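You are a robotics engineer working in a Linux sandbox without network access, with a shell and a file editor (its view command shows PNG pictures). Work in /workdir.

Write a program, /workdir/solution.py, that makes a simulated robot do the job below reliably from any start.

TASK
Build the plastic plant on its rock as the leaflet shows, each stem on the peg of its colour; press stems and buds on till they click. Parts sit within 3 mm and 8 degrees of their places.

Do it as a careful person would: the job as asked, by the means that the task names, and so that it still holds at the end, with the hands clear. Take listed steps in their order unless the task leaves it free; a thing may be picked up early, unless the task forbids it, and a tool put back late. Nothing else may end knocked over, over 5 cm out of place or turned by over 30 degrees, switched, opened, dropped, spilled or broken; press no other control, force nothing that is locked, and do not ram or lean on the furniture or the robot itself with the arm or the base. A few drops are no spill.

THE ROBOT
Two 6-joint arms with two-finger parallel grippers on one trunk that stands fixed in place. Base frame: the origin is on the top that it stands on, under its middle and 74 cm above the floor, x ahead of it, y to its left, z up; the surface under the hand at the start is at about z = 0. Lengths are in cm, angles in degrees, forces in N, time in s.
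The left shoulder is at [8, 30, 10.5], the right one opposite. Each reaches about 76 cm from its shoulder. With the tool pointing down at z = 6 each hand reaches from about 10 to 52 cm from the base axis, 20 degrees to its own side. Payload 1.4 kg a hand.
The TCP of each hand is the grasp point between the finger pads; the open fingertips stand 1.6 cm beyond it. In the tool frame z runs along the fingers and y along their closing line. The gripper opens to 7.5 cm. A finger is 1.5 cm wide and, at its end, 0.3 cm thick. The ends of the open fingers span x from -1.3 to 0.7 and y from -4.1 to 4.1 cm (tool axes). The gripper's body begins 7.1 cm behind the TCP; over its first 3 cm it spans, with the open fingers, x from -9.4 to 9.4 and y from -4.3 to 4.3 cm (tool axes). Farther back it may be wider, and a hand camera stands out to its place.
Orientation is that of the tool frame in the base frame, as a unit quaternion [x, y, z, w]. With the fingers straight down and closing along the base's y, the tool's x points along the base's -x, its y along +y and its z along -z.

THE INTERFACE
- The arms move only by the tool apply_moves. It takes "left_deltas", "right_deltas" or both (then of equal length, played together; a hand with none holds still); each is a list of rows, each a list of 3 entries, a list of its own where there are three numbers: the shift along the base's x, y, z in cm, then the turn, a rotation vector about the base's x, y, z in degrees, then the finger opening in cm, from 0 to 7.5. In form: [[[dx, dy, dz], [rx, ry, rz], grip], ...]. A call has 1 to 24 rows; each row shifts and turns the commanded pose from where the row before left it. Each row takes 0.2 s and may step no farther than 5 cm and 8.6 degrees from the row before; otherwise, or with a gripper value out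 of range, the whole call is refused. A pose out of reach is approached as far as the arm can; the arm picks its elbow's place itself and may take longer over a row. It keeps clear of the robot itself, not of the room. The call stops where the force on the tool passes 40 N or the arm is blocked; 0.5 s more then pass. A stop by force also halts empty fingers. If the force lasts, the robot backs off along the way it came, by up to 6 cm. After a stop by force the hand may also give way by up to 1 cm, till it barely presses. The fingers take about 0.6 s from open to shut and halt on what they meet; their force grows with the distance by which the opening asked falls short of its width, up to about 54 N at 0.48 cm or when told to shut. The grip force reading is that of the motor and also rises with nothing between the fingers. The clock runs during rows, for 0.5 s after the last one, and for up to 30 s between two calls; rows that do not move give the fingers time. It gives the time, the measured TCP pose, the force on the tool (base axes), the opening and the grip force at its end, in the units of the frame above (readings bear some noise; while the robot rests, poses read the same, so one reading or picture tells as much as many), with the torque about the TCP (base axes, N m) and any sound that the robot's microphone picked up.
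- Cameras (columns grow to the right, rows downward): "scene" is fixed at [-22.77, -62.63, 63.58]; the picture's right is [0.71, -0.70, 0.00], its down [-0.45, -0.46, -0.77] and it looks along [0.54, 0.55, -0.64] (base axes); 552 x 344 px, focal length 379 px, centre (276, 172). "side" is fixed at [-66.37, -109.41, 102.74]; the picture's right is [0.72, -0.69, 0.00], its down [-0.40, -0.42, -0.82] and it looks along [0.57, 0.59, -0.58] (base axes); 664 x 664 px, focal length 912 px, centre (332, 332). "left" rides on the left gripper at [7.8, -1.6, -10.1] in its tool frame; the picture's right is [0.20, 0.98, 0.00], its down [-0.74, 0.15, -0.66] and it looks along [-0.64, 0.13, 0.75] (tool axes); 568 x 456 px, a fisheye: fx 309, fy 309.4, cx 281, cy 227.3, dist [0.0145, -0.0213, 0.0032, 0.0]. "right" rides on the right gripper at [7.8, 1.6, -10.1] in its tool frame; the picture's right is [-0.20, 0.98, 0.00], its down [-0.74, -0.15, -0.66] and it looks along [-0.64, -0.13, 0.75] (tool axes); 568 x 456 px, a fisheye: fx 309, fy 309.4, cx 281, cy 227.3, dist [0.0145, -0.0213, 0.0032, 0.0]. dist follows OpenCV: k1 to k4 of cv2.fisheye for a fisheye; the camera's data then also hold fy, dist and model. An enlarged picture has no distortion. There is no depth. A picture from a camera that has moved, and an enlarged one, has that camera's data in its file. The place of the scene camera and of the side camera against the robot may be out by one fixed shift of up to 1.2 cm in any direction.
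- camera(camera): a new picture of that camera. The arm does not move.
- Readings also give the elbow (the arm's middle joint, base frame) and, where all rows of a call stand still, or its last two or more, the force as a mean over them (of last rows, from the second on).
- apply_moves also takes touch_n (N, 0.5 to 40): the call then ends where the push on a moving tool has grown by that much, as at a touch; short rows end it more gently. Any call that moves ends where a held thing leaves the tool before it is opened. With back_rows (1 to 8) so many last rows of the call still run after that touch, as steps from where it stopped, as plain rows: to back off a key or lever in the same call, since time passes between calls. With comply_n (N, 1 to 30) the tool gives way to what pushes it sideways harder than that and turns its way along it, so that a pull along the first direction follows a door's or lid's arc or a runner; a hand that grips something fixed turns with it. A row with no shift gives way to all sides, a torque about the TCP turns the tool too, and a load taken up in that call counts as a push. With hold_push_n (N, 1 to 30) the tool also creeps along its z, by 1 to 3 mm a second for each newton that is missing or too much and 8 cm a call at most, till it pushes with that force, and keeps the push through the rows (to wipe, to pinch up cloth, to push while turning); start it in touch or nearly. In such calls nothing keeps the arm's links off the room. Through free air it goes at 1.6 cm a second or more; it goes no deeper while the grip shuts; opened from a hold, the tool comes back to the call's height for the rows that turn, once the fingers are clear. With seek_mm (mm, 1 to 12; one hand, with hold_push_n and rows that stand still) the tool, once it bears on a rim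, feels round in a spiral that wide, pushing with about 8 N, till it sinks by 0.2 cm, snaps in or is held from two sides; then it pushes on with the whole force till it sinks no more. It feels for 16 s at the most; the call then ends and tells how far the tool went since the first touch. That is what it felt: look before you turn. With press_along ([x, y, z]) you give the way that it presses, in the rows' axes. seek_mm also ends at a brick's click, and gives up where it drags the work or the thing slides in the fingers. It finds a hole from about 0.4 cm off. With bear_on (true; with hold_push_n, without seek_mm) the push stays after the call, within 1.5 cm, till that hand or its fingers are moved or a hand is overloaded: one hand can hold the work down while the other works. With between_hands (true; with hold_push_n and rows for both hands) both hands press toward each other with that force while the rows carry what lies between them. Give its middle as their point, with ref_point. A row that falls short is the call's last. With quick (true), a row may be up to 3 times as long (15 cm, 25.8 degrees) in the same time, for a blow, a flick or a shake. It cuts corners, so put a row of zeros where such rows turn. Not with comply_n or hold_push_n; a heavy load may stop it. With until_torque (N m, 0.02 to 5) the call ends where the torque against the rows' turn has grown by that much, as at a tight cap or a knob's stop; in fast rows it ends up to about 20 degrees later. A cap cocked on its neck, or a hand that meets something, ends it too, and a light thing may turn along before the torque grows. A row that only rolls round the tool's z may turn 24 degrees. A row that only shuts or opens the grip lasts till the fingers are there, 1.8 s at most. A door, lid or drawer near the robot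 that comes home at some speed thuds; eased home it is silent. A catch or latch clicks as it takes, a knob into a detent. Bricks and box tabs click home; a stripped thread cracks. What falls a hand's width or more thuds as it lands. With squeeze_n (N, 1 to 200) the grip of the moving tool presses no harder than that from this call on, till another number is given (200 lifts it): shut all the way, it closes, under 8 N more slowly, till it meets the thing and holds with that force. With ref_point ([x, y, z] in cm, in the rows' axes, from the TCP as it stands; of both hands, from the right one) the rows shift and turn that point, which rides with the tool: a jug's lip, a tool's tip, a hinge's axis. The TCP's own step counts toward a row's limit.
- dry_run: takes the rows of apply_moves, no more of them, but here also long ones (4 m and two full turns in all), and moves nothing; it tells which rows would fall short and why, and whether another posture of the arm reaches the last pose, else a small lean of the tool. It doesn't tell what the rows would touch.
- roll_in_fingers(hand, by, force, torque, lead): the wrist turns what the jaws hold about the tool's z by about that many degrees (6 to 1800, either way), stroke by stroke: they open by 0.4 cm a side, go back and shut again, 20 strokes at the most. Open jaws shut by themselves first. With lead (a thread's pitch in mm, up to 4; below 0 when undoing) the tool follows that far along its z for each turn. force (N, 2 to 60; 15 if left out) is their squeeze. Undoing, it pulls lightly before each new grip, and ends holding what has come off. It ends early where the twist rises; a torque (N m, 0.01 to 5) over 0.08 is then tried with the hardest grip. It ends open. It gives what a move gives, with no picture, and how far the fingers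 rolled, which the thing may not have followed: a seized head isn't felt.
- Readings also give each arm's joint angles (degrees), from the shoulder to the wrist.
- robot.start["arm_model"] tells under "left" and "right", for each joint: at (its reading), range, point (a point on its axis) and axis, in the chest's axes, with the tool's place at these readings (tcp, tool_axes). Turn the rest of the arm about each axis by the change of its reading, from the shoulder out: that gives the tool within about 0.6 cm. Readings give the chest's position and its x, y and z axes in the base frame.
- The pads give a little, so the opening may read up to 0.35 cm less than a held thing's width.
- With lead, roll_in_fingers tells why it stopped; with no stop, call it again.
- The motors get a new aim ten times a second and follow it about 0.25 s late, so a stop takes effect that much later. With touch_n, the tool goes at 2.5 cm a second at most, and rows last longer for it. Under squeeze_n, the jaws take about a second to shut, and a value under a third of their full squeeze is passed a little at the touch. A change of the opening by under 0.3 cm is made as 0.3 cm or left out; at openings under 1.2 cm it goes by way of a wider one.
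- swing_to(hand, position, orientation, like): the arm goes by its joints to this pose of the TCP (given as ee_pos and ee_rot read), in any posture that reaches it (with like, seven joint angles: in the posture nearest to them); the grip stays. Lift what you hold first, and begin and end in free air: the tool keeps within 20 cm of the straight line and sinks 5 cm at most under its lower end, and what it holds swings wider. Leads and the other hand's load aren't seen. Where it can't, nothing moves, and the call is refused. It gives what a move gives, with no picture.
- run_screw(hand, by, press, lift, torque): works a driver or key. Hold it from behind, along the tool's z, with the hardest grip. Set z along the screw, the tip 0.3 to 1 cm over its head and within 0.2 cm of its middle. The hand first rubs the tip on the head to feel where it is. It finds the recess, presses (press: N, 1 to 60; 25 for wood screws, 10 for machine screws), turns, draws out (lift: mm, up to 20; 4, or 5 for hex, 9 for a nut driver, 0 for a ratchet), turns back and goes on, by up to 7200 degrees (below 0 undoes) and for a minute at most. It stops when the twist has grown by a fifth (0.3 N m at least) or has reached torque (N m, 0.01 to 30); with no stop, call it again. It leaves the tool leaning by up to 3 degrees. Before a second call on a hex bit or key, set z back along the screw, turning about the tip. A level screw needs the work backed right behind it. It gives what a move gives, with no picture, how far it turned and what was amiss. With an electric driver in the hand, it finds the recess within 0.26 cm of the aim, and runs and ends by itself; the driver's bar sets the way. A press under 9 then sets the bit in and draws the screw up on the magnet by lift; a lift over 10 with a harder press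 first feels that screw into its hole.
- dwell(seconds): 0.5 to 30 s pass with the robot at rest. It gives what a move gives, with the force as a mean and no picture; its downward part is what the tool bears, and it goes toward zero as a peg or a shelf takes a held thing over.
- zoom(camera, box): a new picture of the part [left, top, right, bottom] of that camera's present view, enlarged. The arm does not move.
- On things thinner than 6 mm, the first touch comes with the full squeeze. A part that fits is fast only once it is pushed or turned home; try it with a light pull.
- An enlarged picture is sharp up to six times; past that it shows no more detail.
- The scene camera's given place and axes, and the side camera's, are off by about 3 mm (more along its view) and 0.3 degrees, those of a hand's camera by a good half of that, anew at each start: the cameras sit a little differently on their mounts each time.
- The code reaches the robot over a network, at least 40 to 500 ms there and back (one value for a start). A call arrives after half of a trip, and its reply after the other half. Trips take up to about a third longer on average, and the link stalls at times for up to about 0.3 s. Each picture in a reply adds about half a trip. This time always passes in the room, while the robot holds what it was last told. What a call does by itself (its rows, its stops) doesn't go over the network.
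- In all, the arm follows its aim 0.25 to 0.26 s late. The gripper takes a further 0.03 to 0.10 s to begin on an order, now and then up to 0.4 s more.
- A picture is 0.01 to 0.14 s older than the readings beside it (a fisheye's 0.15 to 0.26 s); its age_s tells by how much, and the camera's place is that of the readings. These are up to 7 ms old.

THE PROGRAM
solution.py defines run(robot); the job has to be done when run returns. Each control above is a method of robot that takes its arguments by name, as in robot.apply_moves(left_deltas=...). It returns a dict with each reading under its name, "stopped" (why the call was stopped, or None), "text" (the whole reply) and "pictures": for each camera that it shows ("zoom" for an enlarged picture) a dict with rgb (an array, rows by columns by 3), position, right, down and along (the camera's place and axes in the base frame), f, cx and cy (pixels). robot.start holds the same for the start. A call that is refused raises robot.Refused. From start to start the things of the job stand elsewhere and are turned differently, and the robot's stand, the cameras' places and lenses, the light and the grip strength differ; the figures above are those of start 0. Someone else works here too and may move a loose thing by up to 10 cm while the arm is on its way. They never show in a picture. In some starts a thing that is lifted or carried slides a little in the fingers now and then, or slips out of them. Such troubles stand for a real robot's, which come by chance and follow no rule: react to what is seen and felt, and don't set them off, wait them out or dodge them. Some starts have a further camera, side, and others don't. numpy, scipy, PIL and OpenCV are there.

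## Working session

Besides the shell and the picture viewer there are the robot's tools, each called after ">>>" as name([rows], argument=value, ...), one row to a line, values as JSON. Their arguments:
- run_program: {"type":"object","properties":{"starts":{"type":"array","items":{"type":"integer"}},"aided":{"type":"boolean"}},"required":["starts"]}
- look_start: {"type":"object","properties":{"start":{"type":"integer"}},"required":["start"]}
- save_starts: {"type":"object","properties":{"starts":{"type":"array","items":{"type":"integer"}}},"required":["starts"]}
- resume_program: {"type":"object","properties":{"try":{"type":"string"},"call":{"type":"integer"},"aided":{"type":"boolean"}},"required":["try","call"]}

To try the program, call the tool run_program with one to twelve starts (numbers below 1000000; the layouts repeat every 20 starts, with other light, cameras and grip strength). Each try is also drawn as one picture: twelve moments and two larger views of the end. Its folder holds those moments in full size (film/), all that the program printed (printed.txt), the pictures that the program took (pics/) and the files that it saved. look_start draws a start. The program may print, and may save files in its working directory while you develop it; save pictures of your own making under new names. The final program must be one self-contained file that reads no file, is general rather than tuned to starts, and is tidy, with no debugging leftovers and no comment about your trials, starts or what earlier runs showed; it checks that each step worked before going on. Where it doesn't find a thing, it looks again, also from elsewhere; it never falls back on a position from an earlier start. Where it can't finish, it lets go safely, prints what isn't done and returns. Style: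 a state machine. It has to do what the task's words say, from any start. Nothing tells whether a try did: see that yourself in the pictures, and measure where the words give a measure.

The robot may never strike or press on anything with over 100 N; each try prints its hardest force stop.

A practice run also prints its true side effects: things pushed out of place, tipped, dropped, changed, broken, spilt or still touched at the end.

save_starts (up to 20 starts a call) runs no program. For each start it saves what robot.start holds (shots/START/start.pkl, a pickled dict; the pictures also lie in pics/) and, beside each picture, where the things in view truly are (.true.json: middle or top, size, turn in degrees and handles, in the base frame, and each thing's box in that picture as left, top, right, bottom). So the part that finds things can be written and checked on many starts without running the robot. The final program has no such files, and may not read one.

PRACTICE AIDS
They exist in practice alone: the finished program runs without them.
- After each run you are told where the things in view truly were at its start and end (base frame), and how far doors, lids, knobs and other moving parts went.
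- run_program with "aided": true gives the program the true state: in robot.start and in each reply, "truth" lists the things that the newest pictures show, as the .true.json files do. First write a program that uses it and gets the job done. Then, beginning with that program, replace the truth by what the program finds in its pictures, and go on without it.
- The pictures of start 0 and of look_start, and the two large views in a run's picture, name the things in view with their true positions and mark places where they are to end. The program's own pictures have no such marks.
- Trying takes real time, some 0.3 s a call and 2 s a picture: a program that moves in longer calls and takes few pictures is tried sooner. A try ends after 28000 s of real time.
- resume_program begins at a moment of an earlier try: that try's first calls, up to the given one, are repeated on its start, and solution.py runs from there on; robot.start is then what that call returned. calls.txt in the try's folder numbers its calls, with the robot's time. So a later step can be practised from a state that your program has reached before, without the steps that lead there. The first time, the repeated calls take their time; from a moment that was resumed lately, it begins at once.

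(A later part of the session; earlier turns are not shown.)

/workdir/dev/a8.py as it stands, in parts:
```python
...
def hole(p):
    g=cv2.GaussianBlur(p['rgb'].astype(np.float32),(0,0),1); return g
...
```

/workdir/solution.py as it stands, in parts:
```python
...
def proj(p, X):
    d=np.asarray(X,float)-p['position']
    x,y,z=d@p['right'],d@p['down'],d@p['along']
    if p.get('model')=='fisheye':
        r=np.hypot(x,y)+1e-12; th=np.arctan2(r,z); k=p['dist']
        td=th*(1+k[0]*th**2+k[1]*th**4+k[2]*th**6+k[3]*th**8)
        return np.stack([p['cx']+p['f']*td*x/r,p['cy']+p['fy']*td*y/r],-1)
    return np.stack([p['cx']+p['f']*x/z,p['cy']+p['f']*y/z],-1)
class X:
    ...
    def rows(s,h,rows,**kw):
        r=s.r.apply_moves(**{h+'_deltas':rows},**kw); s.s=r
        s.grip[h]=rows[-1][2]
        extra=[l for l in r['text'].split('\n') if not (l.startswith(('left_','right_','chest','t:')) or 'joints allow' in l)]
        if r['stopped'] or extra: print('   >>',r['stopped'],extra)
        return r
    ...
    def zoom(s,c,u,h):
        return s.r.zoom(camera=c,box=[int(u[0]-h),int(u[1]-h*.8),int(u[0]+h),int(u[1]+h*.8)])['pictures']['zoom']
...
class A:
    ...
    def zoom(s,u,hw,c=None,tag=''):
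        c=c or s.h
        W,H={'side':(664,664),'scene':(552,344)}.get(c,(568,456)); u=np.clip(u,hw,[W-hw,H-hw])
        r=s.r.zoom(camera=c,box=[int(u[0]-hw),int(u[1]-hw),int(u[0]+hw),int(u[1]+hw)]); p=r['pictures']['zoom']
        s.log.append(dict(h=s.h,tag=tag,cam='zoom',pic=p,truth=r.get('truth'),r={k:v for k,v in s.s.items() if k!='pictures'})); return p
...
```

View /workdir/tmp/m.png

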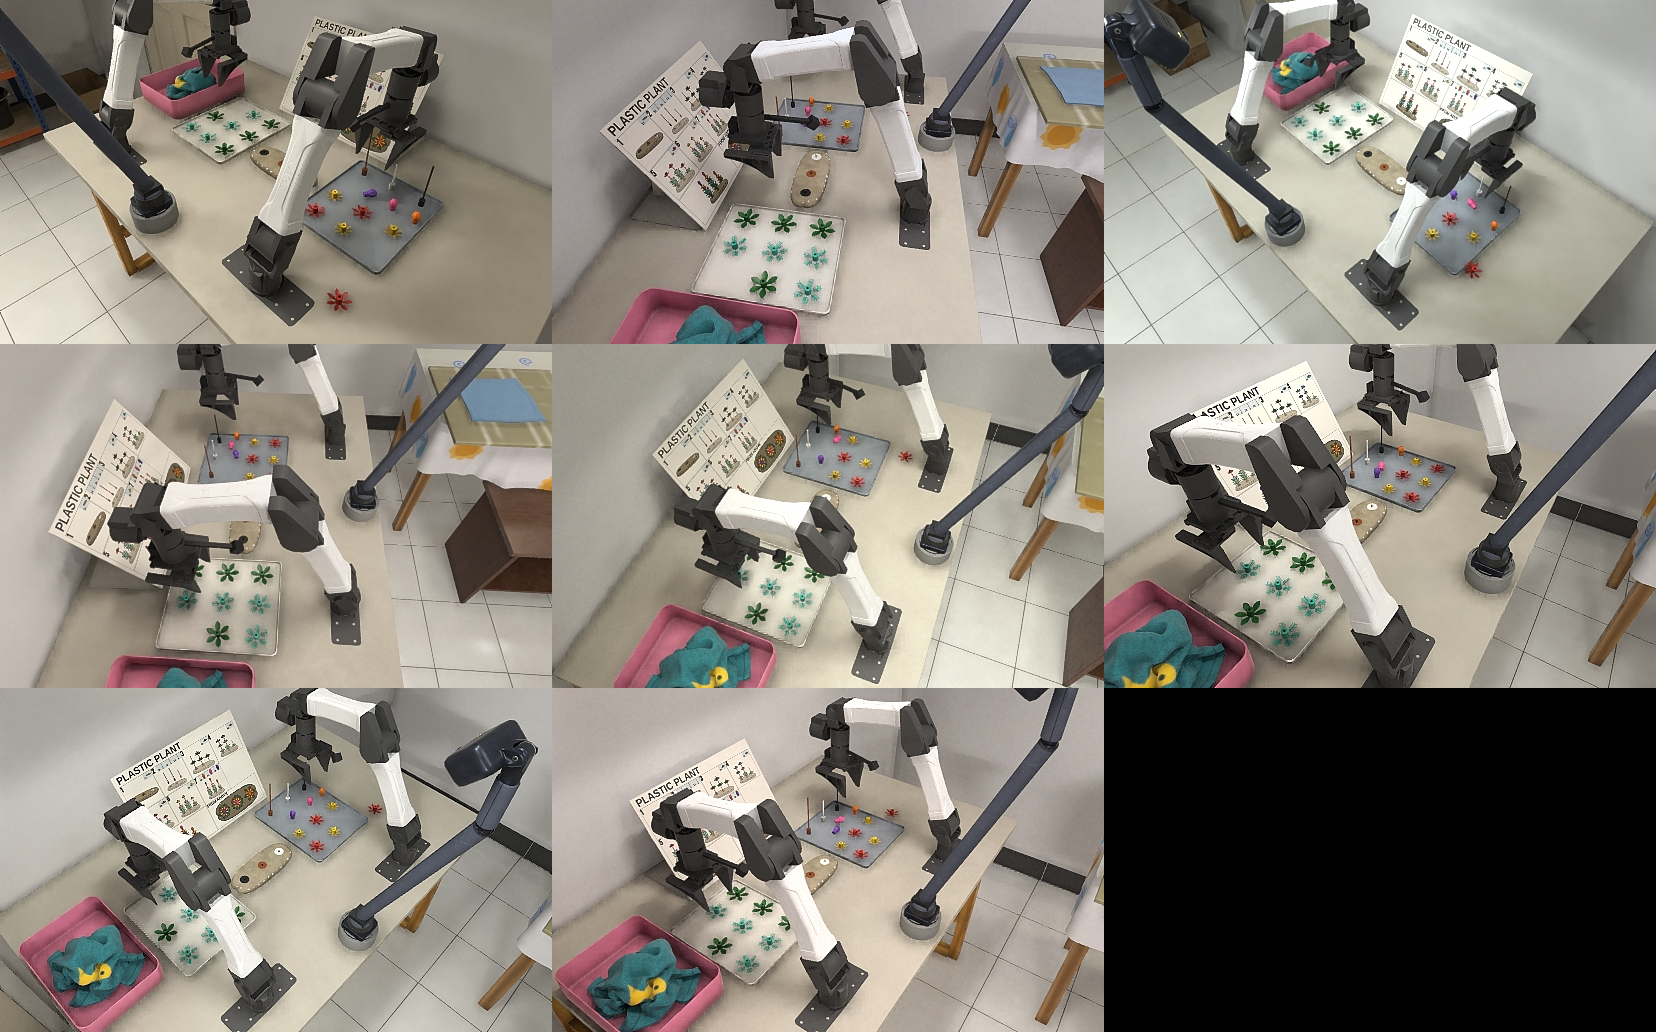

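```bash
cd /workdir; cat > src/a_head.py <<'E'
"""Builds the plastic plant on its rock.

One hand carries a part while the other one watches from the side. Outline models of the parts
are fitted to both hand cameras' pictures, and the part is steered until its hole is over its
peg or stem. Lengths are in cm, angles in degrees, forces in N.
"""
from dataclasses import dataclass

import cv2
import numpy as np
from scipy.spatial import cKDTree
from scipy.spatial.transform import Rotation

# --------------------------------------------------------------------------------------------
# Geometry

UP = np.array([0.0, 0.0, 1.0])
norm = np.linalg.norm


def unit(v):
    return v / (norm(v, axis=-1, keepdims=True) + 1e-12)


def turn(axis, angle):
    """Rotation matrix about the base's x (0), y (1) or z (2)."""
    c, s = np.cos(np.radians(angle)), np.sin(np.radians(angle))
    i, j = (axis + 1) % 3, (axis + 2) % 3
    matrix = np.eye(3)
    matrix[i, i], matrix[i, j], matrix[j, i], matrix[j, j] = c, -s, s, c
    return matrix


def rotation(vector):
    return Rotation.from_rotvec(vector, degrees=True).as_matrix()


def rotation_vector(matrix):
    return Rotation.from_matrix(matrix).as_rotvec(degrees=True)


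def angle_between(a, b):
    return np.degrees(np.arctan2(norm(np.cross(a, b)), a @ b))


def swing(a, b):
    """The shortest rotation that takes direction a to direction b."""
    axis = np.cross(a, b)
    return rotation(unit(axis if norm(axis) > 1e-9 else np.roll(a, 1)) * angle_between(a, b))


def bearing(v):
    return np.degrees(np.arctan2(v[1], v[0]))


def wrap(angle, period=360.0):
    return (angle + period / 2) % period - period / 2


def leaning(yaw, pitch):
    """Tool orientation with the fingers tipped from straight down toward the bearing yaw."""
    return turn(2, yaw) @ turn(1, -pitch) @ np.diag([-1.0, 1.0, -1.0])


class Pose:
    def __init__(self, p, R=None):
        self.p = np.array(p, float)
        self.R = np.eye(3) if R is None else np.array(R, float)

    def __matmul__(self, other):
        if isinstance(other, Pose):
            return Pose(self.R @ other.p + self.p, self.R @ other.R)
        return np.asarray(other, float) @ self.R.T + self.p

    @property
    def axis(self):
        return self.R[:, 2]

    def inverse(self):
        return Pose(-self.R.T @ self.p, self.R.T)

    def shifted(self, by):
        return Pose(self.p + by, self.R)

    def turned(self, matrix, about=None):
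        about = self.p if about is None else about
        return Pose(about + matrix @ (self.p - about), matrix @ self.R)

    def along(self, distance):
        return self.p + self.axis * distance


class Shape:
    """A union of convex pieces, each given by its corners."""

    def __init__(self, *pieces):
        self.pieces = pieces
        self.corners = np.concatenate(pieces)
        self.starts = np.cumsum([0] + [len(piece) for piece in pieces])


def lathe(*profile, sides=24):
    """Corners of a convex solid of revolution from (radius, height) pairs."""
    a = np.linspace(0, 2 * np.pi, sides, endpoint=False)
    return np.concatenate([np.c_[r * np.cos(a), r * np.sin(a), np.full(sides, z)]
                           for r, z in profile])


# --------------------------------------------------------------------------------------------
# The kit. Every part has its origin at the mouth of its hole and its z along the hole.

PLANT = {  # stem colour: its rings from the bottom up, and its bud
    "white": (("green", "red", "yellow"), "orange"),
    "black": (("green", "teal", "teal", "red", "yellow"), "purple"),
    "brown": (("green", "green", "teal", "teal", "red", "yellow"), "pink"),
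}
HUB_HEIGHT = 1.8
SOCKET_HEIGHT = 1.8
HOLE_DEPTH = 0.9
PEG_HEIGHT = 0.95
PEG_SPACING = 7.0
ROD_RADIUS = 0.2
ROCK_TOP = 2.8
TRAY_FLOOR = 0.4
STEM_LENGTH = {colour: SOCKET_HEIGHT + HUB_HEIGHT * len(rings) + HOLE_DEPTH
               for colour, (rings, _) in PLANT.items()}
HUES = {"green": (122, 24), "teal": (170, 20), "red": (2, 14), "yellow": (47, 14),
        "purple": (265, 25), "pink": (334, 15), "orange": (24, 12), "brown": (18, 13)}


def blade(length, width):
    """Flat outline of a leaf that points along x."""
    steps = ((0.0, 0.25), (0.32, 0.8), (0.62, 1.0), (0.86, 0.6), (1.0, 0.07))
    return np.array([[t * length, side * w * width / 2] for t, w in steps for side in (1, -1)])


def ring_shape(count, slope, blades):
    hub = lathe((0.59, 0), (0.635, 0.05), (0.635, HUB_HEIGHT - 0.05), (0.59, HUB_HEIGHT))
    leaves = [np.array([[x + 0.55, y, 0.15 + slope * x + face]
                        for x, y in flat for face in (-0.012, 0.012)]) for flat in blades]
    return Shape(hub, *[leaf @ turn(2, 360 / count * i).T for i in range(count) for leaf in leaves])


def frond():
    blades = [blade(2.33, 0.22)]
    for i, length in enumerate((0.6, 0.74, 0.8, 0.78, 0.69, 0.52)):
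        for side in (1, -1):
            blades.append(blade(length, 0.18) @ turn(2, side * 65)[:2, :2].T + [0.53 + 0.278 * i, 0])
    return blades


def rod_piece(bottom, top):
    return lathe((ROD_RADIUS, bottom), (ROD_RADIUS, top - 0.06), (0.14, top), sides=16)


SOCKET = lathe((0.7, 0), (0.7, SOCKET_HEIGHT))
DISC = lathe((1.35, -0.02), (1.35, 0), sides=40)
PEG = Shape(DISC, lathe((0.3, 0), (0.3, PEG_HEIGHT - 0.11), (0.2, PEG_HEIGHT)))
BUD = Shape(lathe((0.62, 0), (0.62, 1.3)),
            lathe((0.68, 1.27), (0.865, 1.49), (0.97, 1.95), (0.8, 2.52), (0.38, 3.02)))


@dataclass
class Kind:
    form: str
    colour: str
    shape: Shape
    radius: float       # of the whole part
    height: float
    grip_height: float  # where the fingers take it
    grip_width: float
    period: float = 0.0  # turn after which it looks the same; 0 for round parts


def ring_kind(colour, count, slope, blades):
    shape = ring_shape(count, slope, blades)
    return Kind("ring", colour, shape, shape.corners[:, 0].max(), HUB_HEIGHT, 1.4, 1.27, 360 / count)


KINDS = {kind.colour: kind for kind in (
    ring_kind("green", 6, 0.245, [blade(2.52, 1.34)]),
    ring_kind("teal", 6, 0.26, frond()),
    ring_kind("red", 7, 0.32, [blade(1.92, 0.82)]),
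    ring_kind("yellow", 8, 0.41, [blade(1.55, 0.54)]),
    *(Kind("bud", bud, BUD, 1.0, 3.05, 1.95, 1.95) for _, bud in PLANT.values()),
    *(Kind("stem", colour, Shape(SOCKET, rod_piece(SOCKET_HEIGHT, length)), 0.7, length,
           max(3.6, length - 6.0), 2 * ROD_RADIUS) for colour, length in STEM_LENGTH.items()))}

E
cat > src/b_vision.py <<'E'

# --------------------------------------------------------------------------------------------
# Pictures

def sample(image, pixels):
    """Bilinear look-up; zero outside the picture."""
    flat = pixels.reshape(-1, 2).astype(np.float32)
    padded = np.concatenate([flat, np.zeros((-len(flat) % 1024, 2), np.float32)])
    values = cv2.remap(image, padded.reshape(-1, 1024, 2), None, cv2.INTER_LINEAR)
    depth = image.shape[2:]
    return values.reshape((-1,) + depth)[:len(flat)].reshape(pixels.shape[:-1] + depth)


def ramp(value, low, high):
    return np.clip((value - low) / (high - low), 0, 1)


def blur(image, sigma):
    return cv2.GaussianBlur(image, (0, 0), sigma)


class Lens:
    """A camera's place and projection."""

    def __init__(self, picture, pose):
        self.pose = pose
        self.f = np.array([picture["f"], picture.get("fy", picture["f"])], float)
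        self.centre = np.array([picture["cx"], picture["cy"]], float)
        self.bend = picture["dist"] if picture.get("model") == "fisheye" else None
        self.size = np.array(picture["rgb"].shape[1::-1])

    def stretch(self, angle):
        return 1 + sum(k * angle ** (2 * i + 2) for i, k in enumerate(self.bend))

    def project(self, points):
        local = (np.asarray(points, float) - self.pose.p) @ self.pose.R
        if self.bend is None:
            return self.centre + self.f * local[..., :2] / np.maximum(local[..., 2:], 0.5)
        angle = np.arctan2(norm(local[..., :2], axis=-1, keepdims=True), local[..., 2:])
        return self.centre + self.f * unit(local[..., :2]) * angle * self.stretch(np.minimum(angle, 1.3))

    def ray(self, pixels):
        flat = (np.asarray(pixels, float) - self.centre) / self.f
        if self.bend is None:
            return unit(np.concatenate([flat, np.ones_like(flat[..., :1])], -1) @ self.pose.R.T)
        radius = angle = norm(flat, axis=-1, keepdims=True)
        for _ in range(5):
            angle = radius / self.stretch(angle)
        return np.concatenate([unit(flat) * np.sin(angle), np.cos(angle)], -1) @ self.pose.R.T

    def scale(self, point):
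        """Pixels per cm at this point."""
        across = unit(np.cross(point - self.pose.p, self.pose.R[:, 1]))
        return norm(self.project(point + 0.1 * across) - self.project(point)) / 0.1

    def shows(self, pixels, margin=4):
        return ((pixels > margin) & (pixels < self.size - 1 - margin)).all(-1)


def picture_pose(picture):
    return Pose(picture["position"], np.array([picture[k] for k in ("right", "down", "along")]).T)


class View(Lens):
    """A picture with its camera, and the colours and edges in it."""

    def __init__(self, picture, pose):
        super().__init__(picture, pose)
        smooth = blur(picture["rgb"].astype(np.float32), 0.8)
        self.hsv = cv2.cvtColor(smooth / 255, cv2.COLOR_RGB2HSV)
        self.log = np.log(smooth + 25)
        self.grain = max(0.04, 3.5 * np.median(norm(self.log[:, 2:] - self.log[:, :-2], axis=-1)))
        self.tints = {}

    def tint(self, colour):
        """How much each pixel looks like a part of this colour, from 0 to 1."""
        if colour not in self.tints:
            hue, saturation, value = cv2.split(self.hsv)
            if colour == "black":
                like = ramp(value, 0.38, 0.24) * ramp(saturation * value, 0.09, 0.05)
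            elif colour == "white":
                like = ramp(value, 0.25, 0.4) * ramp(saturation, 0.26, 0.16)
            else:
                middle, width = HUES[colour]
                least = 0.2 if colour in ("green", "teal", "purple") else 0.33
                like = (ramp(abs(wrap(hue - middle)), width + 3, width - 3)
                        * ramp(saturation, least, least + 0.2) * ramp(value, 0.03, 0.08))
            self.tints[colour] = like.astype(np.float32)
        return self.tints[colour]

    def border(self, colour, pixels, normals):
        """How much each place looks like the border of a part, the normal pointing out of it."""
        step = norm(sample(self.log, pixels + 1.2 * normals)
                    - sample(self.log, pixels - 1.2 * normals), axis=-1)
        edge = step ** 2 / (step ** 2 + self.grain ** 2) * (0.6 + 0.4 * ramp(step, 0, 0.6))
        tint = self.tint(colour)
        inside, outside = sample(tint, pixels - 2 * normals), sample(tint, pixels + 2 * normals)
        if colour == "white":
            return edge * (0.1 + 0.9 * inside)
        return edge * (0.05 * (1 - outside) + 0.95 * inside * (1 - 0.9 * outside))

    def silhouette(self, shape, pose):
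        """The filled silhouette, and the corner numbers that each edge of a piece runs between."""
        pixels = self.project(pose @ shape.corners).astype(np.float32)
        mask = np.zeros(self.size[::-1], np.uint8)
        edges = []
        for first, end in zip(shape.starts, shape.starts[1:]):
            hull = cv2.convexHull(pixels[first:end], returnPoints=False)[:, 0] + first
            cv2.fillConvexPoly(mask, np.round(pixels[hull] * 16).astype(np.int32), 255, 8, 4)
            edges.append(np.c_[hull, np.roll(hull, -1)])
        return mask, np.concatenate(edges), pixels

    def outline(self, shape, pose, hidden=None, spacing=3.0):
        """Points on the visible outline (in the shape's frame) and their normals in the picture."""
        mask, edges, pixels = self.silhouette(shape, pose)
        runs = pixels[edges[:, 1]] - pixels[edges[:, 0]]
        lengths = norm(runs, axis=1)
        ends = np.cumsum(lengths)
        marks = np.arange(spacing / 2, ends[-1], max(spacing, ends[-1] / 1500))
        which = np.searchsorted(ends, marks)
        share = ((ends[which] - marks) / lengths[which])[:, None]
        points = shape.corners[edges[which, 0]] * share + shape.corners[edges[which, 1]] * (1 - share)
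        normals = unit(runs[which] @ [[0, -1], [1, 0]])
        pixels = self.project(pose @ points)
        free = self.shows(pixels) & (sample(mask, pixels + 2 * normals) < 100)
        if hidden is not None:
            free &= sample(self.silhouette(hidden, pose)[0], pixels) < 100
        return points[free], normals[free]


@dataclass
class Match:
    pose: Pose
    quality: float  # share of the outline that the picture bears out


def shortlist(view, shape, colour, guesses, reach, hidden, count):
    """Slides each guess over the picture; returns the poses where the outline fits best."""
    scale = view.scale(guesses[0].p)
    cell = max(1.0, 0.07 * scale)
    gx, gy = cv2.Sobel(view.log, -1, 1, 0) / 4, cv2.Sobel(view.log, -1, 0, 1) / 4
    xx, yy, xy = (gx * gx).sum(-1), (gy * gy).sum(-1), (gx * gy).sum(-1)
    tint = view.tint(colour)
    weight = cv2.dilate(tint, np.ones((5, 5))) / (xx + yy + view.grain ** 2)
    contrast = 0.5 if colour == "white" else 3.0
    features = np.dstack([(xx - yy) * weight, 2 * xy * weight,
                          cv2.Sobel(tint, -1, 1, 0) * contrast / 4, cv2.Sobel(tint, -1, 0, 1) * contrast / 4])
    features = blur(cv2.resize(features.astype(np.float32), None, fx=1 / cell, fy=1 / cell,
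                               interpolation=cv2.INTER_AREA), 1.0)
    span = int(reach * scale / cell) + 1
    padded = cv2.copyMakeBorder(features, span, span + 2, span, span + 2, cv2.BORDER_CONSTANT)
    shifts = np.stack(np.meshgrid(*[np.arange(-span, span + 1)] * 2), -1)
    nearness = 1 - 0.25 * (norm(shifts, axis=-1) / span) ** 2
    found = []
    for guess in guesses:
        points, normals = view.outline(shape, guess, hidden)
        if len(points) < 8:
            continue
        cells = np.round((view.project(guess @ points) + 0.5) / cell - 0.5).astype(int)
        (left, top), (width, height) = cells.min(0), np.ptp(cells, axis=0) + 1
        nx, ny = normals.T
        template = np.zeros((height, width, 4), np.float32)
        np.add.at(template, (cells[:, 1] - top, cells[:, 0] - left),
                  np.c_[nx * nx - ny * ny, 2 * nx * ny, -nx, -ny] / len(points))
        window = padded[top:top + height + 2 * span, left:left + width + 2 * span]
        score = cv2.matchTemplate(window, template, cv2.TM_CCORR) * nearness
        for _ in range(2):
            _, best, _, spot = cv2.minMaxLoc(score)
            cv2.circle(score, spot, 4, 0, -1)
            middle = guess @ points.mean(0)
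            moved = view.ray(view.project(middle) + shifts[spot[1], spot[0]] * cell)
            found.append((best, guess.shifted(view.pose.p + moved * norm(middle - view.pose.p) - middle)))
    return [pose for _, pose in sorted(found, key=lambda entry: -entry[0])[:count]]


def refine(view, shape, colour, guess, spread, hidden):
    """Pulls the outline onto the borders near it. spread: the guess's doubt in cm and degrees."""
    stiffness = np.diag(np.repeat(spread, 3) ** -2.0)
    pose, moved, quality = guess, np.zeros(6), 0.0
    for sigma in np.geomspace(max(1.5, 0.09 * view.scale(guess.p)), 1.2, 4):
        points, normals = view.outline(shape, pose, hidden)
        if len(points) < 8:
            return Match(guess, 0.0)
        probes = np.linspace(-2.5 * sigma, 2.5 * sigma, int(4 * sigma) + 7)
        window = np.exp(-0.5 * (probes / sigma) ** 2) * (probes[1] - probes[0])
        for _ in range(5):
            world = pose @ points
            pixels = view.project(world)
            pull = np.stack([((view.project(world + 0.01 * e) - pixels) * normals).sum(1) / 0.01
                             for e in np.eye(3)], 1)
            jacobian = np.c_[pull, np.radians(np.cross(world - pose.p, pull))]
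            evidence = view.border(colour, pixels[:, None] + probes[:, None] * normals[:, None],
                                   normals[:, None])
            votes = evidence ** 2 * window
            total = votes.sum(1) + 1e-9
            weights = total / (total + 0.15) / (2 * sigma) ** 2
            step = 1.3 * np.linalg.solve(jacobian.T * weights @ jacobian + stiffness,
                                         jacobian.T * weights @ (votes @ probes / total) - stiffness @ moved)
            moved += step
            pose = pose.turned(rotation(step[3:])).shifted(step[:3])
        quality = ramp(evidence[:, abs(probes) < 1.6].max(1), 0.08, 0.4).mean()
    return Match(pose, float(quality))


def match(view, shape, colour, guesses, reach, spread=(0.7, 3.0), hidden=None, tries=3):
    """The best fit of a shape within reach (cm across the view) of any of the guessed poses."""
    matches = [refine(view, shape, colour, pose, spread, hidden)
               for pose in shortlist(view, shape, colour, guesses, reach, hidden, tries)]
    return max(matches, key=lambda m: m.quality, default=Match(guesses[0], 0.0))


def spun(pose, span, step=4.0):
    """The pose turned about its own axis by every step within the span."""
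    return [pose.turned(rotation(pose.axis * a)) for a in np.arange(-span / 2, span / 2 + 0.1, step)]


def rocked(view, pose, span, step=1.5):
    """The pose turned about the line of sight by every step within the span."""
    sight = unit(pose.p - view.pose.p)
    return [pose.turned(rotation(sight * a)) for a in np.arange(-span / 2, span / 2 + 0.1, step)]

E
cat > src/c_arm.py <<'E'

# --------------------------------------------------------------------------------------------
# The arms

SHOULDER, ELBOW, WRIST_PITCH, WRIST_YAW = 1, 2, 3, 4
JOINT_LIMITS = np.array([[-148, 173], [-88, 118], [2, 175], [-88, 88], [2, 178], [-118, 118]], float)
DEAD_BAND = np.array([0.4, 0.85, 1.0, 0.95, 0.85, 0.8])    # by this a moving joint trails its aim
JOINT_STIFFNESS = np.radians([80, 80, 80, 10, 10, 10])     # N m per degree
UPPER_ARM, FOREARM, WRIST_LINK = 26.4, np.array([24.5, 0, 6.0]), 7.4
WRIST_TO_TCP = np.array([4.4, 0, 16.63])
FLANGE = turn(1, 90)


class Trouble(Exception):
    """A step did not go as it should."""


class Arm:
    """Kinematics and state of one arm. joints = motor readings + learned zero offsets."""

    def __init__(self, side, reading):
        self.side = side
        self.sign = 1 if side == "right" else -1
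        self.base = np.array(reading["chest position"]) + [6.0, -30.0 * self.sign, 0.0]
        self.offsets = np.zeros(6)
        self.read(reading)
        self.aim = self.motors.copy()
        self.opening = min(7.5, self.width)
        self.picture = reading["pictures"][side]
        self.mount = self.tool.inverse() @ picture_pose(self.picture)
        # Zero offsets turn the tool by degrees, but together they shift it only a little.
        shift = self.jacobian(self.solve(Pose(self.base + [30, 0, -4], leaning(0, 10))))[:3]
        self.doubt = np.linalg.inv(np.eye(6) / 2.0 ** 2 + shift.T @ shift / 0.3 ** 2)

    def read(self, reading):
        tool = Pose(reading[self.side + "_ee_pos"],
                    Rotation.from_quat(reading[self.side + "_ee_rot"]).as_matrix())
        self.motors = self.inverse(tool)[0]
        self.width = reading[self.side + "_gripper_width"]
        self.force = np.array(reading.get(self.side + "_mean force", reading[self.side + "_force"]))

    @property
    def joints(self):
        return self.motors + self.offsets

    @property
    def tool(self):
        return self.forward(self.joints)

    def chain(self, q):
        """The tool's pose, and a point on each joint's axis with that axis."""
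        plane = turn(2, self.sign * q[0])
        shoulder = self.base + plane @ [2.0, 0, 0]
        elbow = shoulder + plane @ turn(1, q[1]) @ [0, 0, UPPER_ARM]
        wrist = elbow + plane @ turn(1, q[1] + q[2] - 90) @ FOREARM
        link = plane @ turn(1, q[1] + q[2] + q[3] - 90)
        hand = wrist + link[:, 0] * WRIST_LINK
        yawed = link @ turn(2, self.sign * (90 - q[4]))
        R = yawed @ turn(0, self.sign * q[5]) @ FLANGE
        axes = [self.sign * UP, *[plane[:, 1]] * 3, -self.sign * link[:, 2], self.sign * yawed[:, 0]]
        return (Pose(hand + R @ WRIST_TO_TCP, R),
                np.array([self.base, shoulder, elbow, wrist, hand, hand]), np.array(axes))

    def forward(self, q):
        return self.chain(q)[0]

    def jacobian(self, q, point=None):
        """Shift of a point that rides with the tool, and the tool's turn, per degree of each joint."""
        tool, places, axes = self.chain(q)
        return np.r_[np.radians(np.cross(axes, (tool.p if point is None else point) - places)).T, axes.T]

    def inverse(self, tool):
        """Joint angles for a pose of the tool, and the cosine of the elbow's bend."""
        hand = tool.p - tool.R @ WRIST_TO_TCP - self.base
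        heading = bearing(hand)
        R = turn(2, -heading) @ tool.R @ FLANGE.T
        pitch = bearing([R[0, 0], -R[2, 0]])
        R = turn(1, -pitch) @ R
        yaw = bearing(R[:, 0])
        roll = bearing((turn(2, -yaw) @ R)[1:, 1])
        out = norm(hand[:2]) - 2.0 - WRIST_LINK * np.cos(np.radians(pitch))
        rise = hand[2] + WRIST_LINK * np.sin(np.radians(pitch))
        fore = norm(FOREARM)
        cosine = (out ** 2 + rise ** 2 - UPPER_ARM ** 2 - fore ** 2) / (2 * UPPER_ARM * fore)
        bend = np.arccos(np.clip(cosine, -1, 1))
        shoulder = bearing([rise, out]) - bearing([UPPER_ARM + fore * np.cos(bend), fore * np.sin(bend)])
        elbow = np.degrees(bend) + bearing(FOREARM[::2])
        return np.array([self.sign * heading, shoulder, elbow, pitch - shoulder - elbow + 90,
                         90 - self.sign * yaw, self.sign * roll]), cosine

    def solve(self, tool, margin=3.0):
        """Joint angles for a pose of the tool; None where it is out of reach."""
        q, cosine = self.inverse(tool)
        motors = q - self.offsets
        within = (motors > JOINT_LIMITS[:, 0] + margin) & (motors < JOINT_LIMITS[:, 1] - margin)
        return q if abs(cosine) < 0.93 and within.all() else None

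    def level(self, seen_up, doubt=0.7):
        """Learns the zero offsets from the axis of a thing that stands upright."""
        sensitivity = self.jacobian(self.joints)[3:5]
        error = rotation_vector(swing(seen_up, UP))[:2]
        gain = self.doubt @ sensitivity.T @ np.linalg.inv(
            sensitivity @ self.doubt @ sensitivity.T + np.eye(2) * doubt ** 2)
        self.offsets = self.offsets + gain @ error
        self.doubt = self.doubt - gain @ sensitivity @ self.doubt

    def lens(self):
        return Lens(self.picture, self.tool @ self.mount)

    def aims_along(self, waypoints, stride):
        """Motor aims, row by row, that lead through these joint angles in spite of the friction."""
        here, lead = self.motors, self.aim - self.motors
        aims, last = [], self.aim
        for q in waypoints:
            goal = q - self.offsets
            lead = np.where(abs(goal - here) > 0.04, np.sign(goal - here) * DEAD_BAND, lead)
            a, b = self.forward(last), self.forward(goal + lead)
            rows = int(max(norm(b.p - a.p) / stride, abs(goal + lead - last).sum() / 7.5)) + 1
            if rows > 1:
                aims += [here + lead + (goal - here) * k / rows for k in range(1, rows)]
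            here, last = goal, goal + lead
            aims.append(last)
        return aims

    def rows_for(self, aims):
        """Rows for apply_moves; the arm's aim then is the last of these."""
        rows = []
        for aim in aims:
            a, b = self.forward(self.aim), self.forward(aim)
            rows.append([(b.p - a.p).tolist(), rotation_vector(b.R @ a.R.T).tolist(), self.opening])
            self.aim = aim
        return rows


class Rig:
    """The robot: both arms and their cameras."""

    def __init__(self, robot):
        self.robot = robot
        self.arms = [Arm(side, robot.start) for side in ("left", "right")]
        self.clicked = False

    def other(self, arm):
        return self.arms[arm is self.arms[0]]

    def send(self, aims, rest=1, **options):
        """Plays rows of motor aims ({arm: [aim, ...]}), then rests for some rows."""
        count = max(len(rows) for rows in aims.values()) + rest
        aims = {arm: rows + [rows[-1] if rows else arm.aim] * (count - len(rows))
                for arm, rows in aims.items()}
        for first in range(0, count, 24):
            reply = self.robot.apply_moves(**options, **{
                arm.side + "_deltas": arm.rows_for(rows[first:first + 24]) for arm, rows in aims.items()})
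            for arm in self.arms:
                arm.read(reply)
            self.clicked |= "click" in reply["text"]
            if reply["stopped"]:
                for arm in aims:
                    arm.aim = arm.motors.copy()
                raise Trouble("the arm was stopped: " + str(reply["stopped"]))

    def move(self, paths, stride=3.0, **options):
        """Moves through joint angles ({arm: [q, ...]})."""
        self.send({arm: arm.aims_along(path, stride) for arm, path in paths.items()}, **options)

    def glide(self, arm, goal, stride=1.0):
        """Moves the tool along a straight line."""
        start = arm.tool
        spin = rotation_vector(goal.R @ start.R.T)
        count = int(max(norm(goal.p - start.p) / stride, norm(spin) / 4)) + 1
        path = [arm.solve(start.turned(rotation(spin * t)).shifted((goal.p - start.p) * t), 0.0)
                for t in np.arange(1, count + 1) / count]
        if any(q is None for q in path):
            raise Trouble("the pose is out of reach")
        self.move({arm: path})

    def settle(self, arm, goal, tolerance):
        """Takes out what friction has left of the way to a pose."""
        for _ in range(3):
            if norm(goal.p - arm.tool.p) < tolerance:
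                return
            self.glide(arm, goal)

    def grip(self, arm, opening, squeeze=200):
        arm.opening = float(opening)
        self.send({arm: []}, rest=4, squeeze_n=squeeze)

    def look(self, arm, point=None, radius=None):
        """A picture from the hand's camera; enlarged to this radius round a point, if given."""
        if point is None:
            picture = self.robot.camera(camera=arm.side)["pictures"][arm.side]
        else:
            lens = arm.lens()
            half = np.clip(radius * lens.scale(point), 38, lens.size.min() / 2 - 1)
            middle = np.clip(lens.project(point), half, lens.size - half)
            box = [int(v) for v in np.r_[middle - half, middle + half]]
            picture = self.robot.zoom(camera=arm.side, box=box)["pictures"]["zoom"]
        return View(picture, arm.tool @ arm.mount)

E
cat > dev/dbg.py <<'E'

# ---------------- development only ----------------
import pickle, os, time
np.set_printoptions(precision=2,suppress=True,linewidth=200)
LOG=[]; _n=[0]
def _draw(view,shape,pose,hidden,col):
    pts,_=view.outline(shape,pose,hidden,2.0)
    if len(pts):
        u=np.round(view.project(pose@pts)).astype(int); view.dbg[u[:,1],u[:,0]]=col
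_vinit=View.__init__
def _vi(self,picture,pose):
    _vinit(self,picture,pose); self.dbg=picture['rgb'].copy(); _n[0]+=1; self.n=_n[0]
    self.meta={k:(v if k!='rgb' else v.shape) for k,v in picture.items()}
    os.makedirs('v',exist_ok=True); cv2.imwrite(f'v/raw_{self.n:03d}.png',picture['rgb'][...,::-1])
View.__init__=_vi
_match=match
def match(view,shape,colour,guesses,reach,spread=(0.7,3.0),hidden=None,tries=3):
    m=_match(view,shape,colour,guesses,reach,spread,hidden,tries)
    _draw(view,shape,m.pose,hidden,(255,0,255) if colour not in('purple','pink','red') else (0,255,0))
    view.k=getattr(view,'k',0)+1
    if view.k<8: cv2.putText(view.dbg,f'{view.n} {colour} {m.quality:.2f}',(3,16*view.k),0,.55,(255,255,0),1)
    cv2.imwrite(f'v/fit_{view.n:03d}.jpg',view.dbg[...,::-1],[1,92])
    P=lambda p:(p.p,p.R)
    LOG.append(dict(n=view.n,meta=view.meta,cam=P(view.pose),colour=colour,pieces=shape.pieces if len(shape.pieces)<5 else None,guesses=[P(g) for g in guesses],reach=reach,spread=spread,hidden=hidden.pieces if hidden else None,pose=P(m.pose),q=m.quality))
    return m
_send=Rig.send
_SKIP=('left_','right_','chest','t:')
def _wrap_robot(robot):
    am=robot.apply_moves
    def f(**kw):
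        r=am(**kw); ex=[l for l in r['text'].split('\n') if not(l.startswith(_SKIP) or 'joints allow' in l) and l.strip()]
        if ex or r['stopped']: print('   >>',r['t'],r['stopped'],ex)
        return r
    class W:
        def __getattr__(s,k): return f if k=='apply_moves' else getattr(robot,k)
    return W()
_run=run
def run(robot):
    t=time.time()
    try: _run(_wrap_robot(robot))
    finally:
        pickle.dump(LOG,open('fits.pkl','wb')); print('real time',round(time.time()-t),'cpu',round(time.process_time()))
E
cat > dev/m2.py <<'E'
import sys,glob,cv2,numpy as np,os
# usage: m2.py RUNDIR-prefix list-or-range [cols] [size] [raw]
run=sorted(glob.glob(f'/workdir/runs/{sys.argv[1]}*'))[-1]
ns=[]
for t in sys.argv[2].split(','):
    a=t.split('-'); ns+=list(range(int(a[0]),int(a[-1])+1))
cols=int(sys.argv[3]) if len(sys.argv)>3 else 4; S=int(sys.argv[4]) if len(sys.argv)>4 else 420
ims=[]
for n in ns:
    fs=[f for f in ([f'{run}/v/fit_{n:03d}.jpg'] if len(sys.argv)<6 else [])+[f'{run}/v/raw_{n:03d}.png'] if os.path.exists(f)]
    if not fs: continue
    im=cv2.imread(fs[0]); s=S/max(im.shape[:2]); im=cv2.resize(im,None,fx=s,fy=s,interpolation=cv2.INTER_AREA)
    o=np.zeros((S,S,3),np.uint8); o[:im.shape[0],:im.shape[1]]=im[:S,:S]
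    if 'raw' in fs[0]: cv2.putText(o,str(n),(3,14),0,.5,(0,255,255),1)
    ims.append(o)
while len(ims)%cols: ims.append(ims[0]*0)
cv2.imwrite('/workdir/tmp/m.png',np.vstack([np.hstack(ims[i:i+cols]) for i in range(0,len(ims),cols)]))
E
cat > dev/x1.py <<'E'

def held_frame(kind,theta):
    """pose of the part in the tool frame"""
    R=leaning(0,theta).T
    return Pose(np.array([0.05,0,1.0 if kind.form=='ring' else 0.6])-R[:,2]*kind.grip_height,R)
def watch_q(arm,target,el,dist=25,dyaw=0):
    yaw=bearing(target-arm.base)+dyaw; R=leaning(yaw,90-el-26)
    d=turn(2,yaw)@turn(1,el)@[1,0,0]; return arm.solve(Pose(target-d*dist-R@arm.mount.p,R))
def pick(rig,arm,kind,pos,theta,yaw=None,squeeze=200):
    yaw=bearing(pos-arm.base) if yaw is None else yaw
    H=held_frame(kind,theta); part=Pose(pos,turn(2,yaw)); tool=part@H.inverse()
    arm.opening=kind.grip_width+(2.2 if kind.form=='stem' else 1.0)
    back=-tool.axis*3.0 if kind.form!='stem' else turn(2,yaw)@[-3.5,0,1.0]
    rig.move({arm:[arm.solve(tool.shifted(back+[0,0,8 if kind.form!='stem' else 3])),arm.solve(tool.shifted(back))]},rest=2)
    v=rig.look(arm,part.along(min(kind.height/2,2.5)),kind.radius+1.5 if kind.form!='stem' else 4)
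    m=match(v,kind.shape,kind.colour,spun(part,kind.period) if kind.period else rocked(v,part,6),2.0)
    print('seen',kind.colour,m.pose.p,m.pose.axis,m.quality)
    if kind.form=='ring':
        rel=arm.tool.inverse()@m.pose; arm.level(m.pose.axis); m.pose=arm.tool@rel; print('  offsets',arm.offsets,m.pose.p,m.pose.axis)
    part=Pose(m.pose.p,turn(2,yaw)); tool=part@H.inverse()
    return m.pose,tool,back
def take(rig,arm,kind,seen,tool,back,squeeze=200):
    rig.glide(arm,tool.shifted(back*.6)); rig.glide(arm,tool); print(' err',arm.tool.p-tool.p); rig.settle(arm,tool,.1); print(' err',arm.tool.p-tool.p)
    rig.grip(arm,0,squeeze); print('width',arm.width)
    held=arm.tool.inverse()@seen
    rig.glide(arm,arm.tool.shifted(UP*3))
    g=arm.tool@held; v=rig.look(arm,g.along(min(kind.height/2,1.5)),kind.radius+.7 if kind.form!='stem' else 3)
    m=match(v,kind.shape,kind.colour,spun(g,8) if kind.period else rocked(v,g,9),0.7,(.3,3))
    h2=arm.tool.inverse()@m.pose; print('held',held.p,held.axis,'->',h2.p,h2.axis,m.quality,'width',arm.width)
    return h2
def offset(views,parts,targets):
    A=[];b=[];N=[];T=[]
    for i,(v,m,t) in enumerate(zip(views,parts,targets)):
        r=unit(t.p-v.pose.p); n=unit(np.cross(r,t.axis)); A.append(n); b.append(n@(t.p-m.p)); N.append(np.cross(m.axis,n)); T.append(-np.degrees(n@m.axis))
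        if i: w=np.cross(n,r); A.append(w); b.append(w@(t.p-m.p))
    return np.linalg.solve(A,b),np.linalg.solve(N+[parts[0].axis],T+[0])
def align(rig,arm,eye,kind,held,tshape,tcol,tpose,tip,gap=.35,rounds=8):
    obs_t=own_t=tpose; reach=1.5; delta=np.zeros(3)
    for it in range(rounds):
        g=arm.tool@held; rad=max(kind.radius+.4,2.4)
        v1=rig.look(arm,g.p,rad); v2=rig.look(eye,g.p+delta,rad+(1.0 if it==0 else 0))
        m1=match(v1,kind.shape,kind.colour,[g] if kind.period else rocked(v1,g,3),.4,(.2,2)); held=arm.tool.inverse()@m1.pose
        g2=m1.pose.shifted(delta)
        m2=match(v2,kind.shape,kind.colour,spun(g2,8) if kind.period else rocked(v2,g2,6),reach,(.7,2)); delta=m2.pose.p-m1.pose.p
        t1=match(v1,tshape,tcol,rocked(v1,own_t,3),reach,(.5,1.5)); t2=match(v2,tshape,tcol,rocked(v2,obs_t,6),reach,(.5,1.5)); obs_t=t2.pose; reach=.6
        tips=[Pose(t.pose.along(tip),t.pose.R) for t in(t1,t2)]
        D,w=offset([v1,v2],[m1.pose,m2.pose],tips); own_t=Pose(m1.pose.p+D-UP*tip)
        J=arm.jacobian(arm.joints,m1.pose.p); dq=np.linalg.solve(J[:3,[3,4,1]],D); land=J[:3,[3,4]]@dq[:2]
        print(it,'D',D,'w',w,'land',land,'q',np.round([m1.quality,m2.quality,t1.quality,t2.quality],2),'held',held.p,'delta',delta)
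        if norm(D[:2])>.35 or norm(w)>1.8 or not .15<-D[2]<.7:
            goal=arm.tool.turned(rotation(w),m1.pose.p).shifted(D+UP*gap); rig.glide(arm,goal); print('   coarse err',arm.tool.p-goal.p)
        elif norm(land)>.04:
            q=arm.joints.copy(); q[3:5]+=dq[:2]; q0=arm.joints; rig.move({arm:[q]}); print('   fine',dq[:2],arm.joints-q0)
        else: return held,dq[2],J,(v2,m2.pose,tips[1])
    raise Trouble('no alignment')
def run(robot):
    rig=Rig(robot); L,R=rig.arms
    rig.move({a:[a.solve(Pose([32,-29*a.sign,16],leaning(0,20)))] for a in rig.arms})
    pick(rig,R,KINDS['yellow'],np.array([33.8,-14.7,.4]),22)
    rig.glide(R,R.tool.shifted(UP*8),3)
    pick(rig,L,KINDS['green'],np.array([27,18.8,.4]),22)
    rig.glide(L,L.tool.shifted(UP*8),3)
    peg=Pose([33,-5,2.8]); k=KINDS['white']
    rig.move({L:[watch_q(L,peg.p,20)]}); L.opening=7.5
    held=take(rig,R,k,*pick(rig,R,k,np.array([46,-22.7,.4]),22))
    yaw=bearing(peg.p-R.base); goal=Pose(peg.along(2.0),turn(2,yaw))@held_frame(k,22).inverse()
    rig.move({R:[R.solve(R.tool.shifted([-6,0,3])),R.solve(goal.shifted(UP*2)),R.solve(goal)]},rest=2)
    held,d1,J,(v2,m2,tip)=align(rig,R,L,k,held,PEG,'white',peg,PEG_HEIGHT)
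    print('ALIGNED',R.tool.p,R.force)
    q=R.joints.copy(); q[1]+=d1+.3/-J[2,1]; z0=R.tool.p.copy()
    rig.move({R:[q]},stride=.3,rest=3); print('down',R.tool.p-z0,R.force,R.aim-R.motors)
    v=rig.look(L,m2.p,2.4); m=match(v,k.shape,'white',[m2],1,(.2,2)); print('depth',tip.p-m.pose.p)
    q0=R.motors.copy(); a0=R.aim.copy(); J=R.jacobian(R.joints,(R.tool@held).p)
    for F in (3,6,9,12,15,18,21,24,27):
        rig.send({R:[a0+R.motors-q0+np.degrees(J[:3].T@[0,0,-F])/100/JOINT_STIFFNESS]},rest=3); print(F,R.tool.p-z0,R.force,R.motors-q0,R.width)
        if rig.clicked: break
    v=rig.look(L,m2.p,2.4); m=match(v,k.shape,'white',[m2],1.5,(.2,2)); print('depth',tip.p-m.pose.p,m.pose.axis)
    rig.send({R:[(R.aim+R.motors)/2,R.motors.copy()]},rest=2); print(R.tool.p-z0,R.force)
    rig.grip(R,2.5); rig.glide(R,R.tool.shifted(turn(2,yaw)@[-4,0,2]))
    v=rig.look(L,m2.along(2),4); m=match(v,k.shape,'white',[m2],1.5,(.2,2)); print('depth',tip.p-m.pose.p,m.pose.axis)
E
cat > b.sh <<'E'
#!/bin/bash
cd /workdir; cat src/a_head.py src/b_vision.py src/c_arm.py "$@" dev/dbg.py > solution.py; python3 -c "import solution"
E
chmod +x b.sh; ./b.sh dev/x1.py; python3 - <<'E'
import sys; sys.path.insert(0,'/workdir')
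from solution import *
S=pickle.load(open('/workdir/shots/2/start.pkl','rb'))
for h in('left','right'):
    a=Arm(h,S); print(a.motors,S[h+'_joint angles'],a.tool.p,a.mount.p, np.sqrt(np.diag(a.doubt)))
    print(watch_q(a,np.array([33,-5,2.8]),20),watch_q(a,np.array([33,2,16]),0))
E
```

```text
[ 0.65 25.04 76.93 78.37 89.08  0.99] [0.7, 25.2, 0.0, 76.7, 78.5, 89.1, 1.0] [39.85 29.27 11.22] [  7.74  -1.6  -10.12] [1.08 1.14 1.2  1.35 1.77 1.98]
[ 48.7  -14.47 132.64  17.89  87.45  -2.64] [ 39.24 -48.85 140.84  24.17  83.88  -3.  ]
[ 0.54 25.78 73.88 81.36 89.19  0.87] [0.5, 25.7, 0.0, 73.9, 81.3, 89.2, 0.8] [ 39.82 -29.38  12.14] [  7.87   1.56 -10.09] [1.08 1.14 1.2  1.35 1.77 1.98]
[ 37.75 -33.49 143.2   26.41  86.49  -3.64] [ 44.42 -40.91 138.54  18.47  85.12  -2.39]
```

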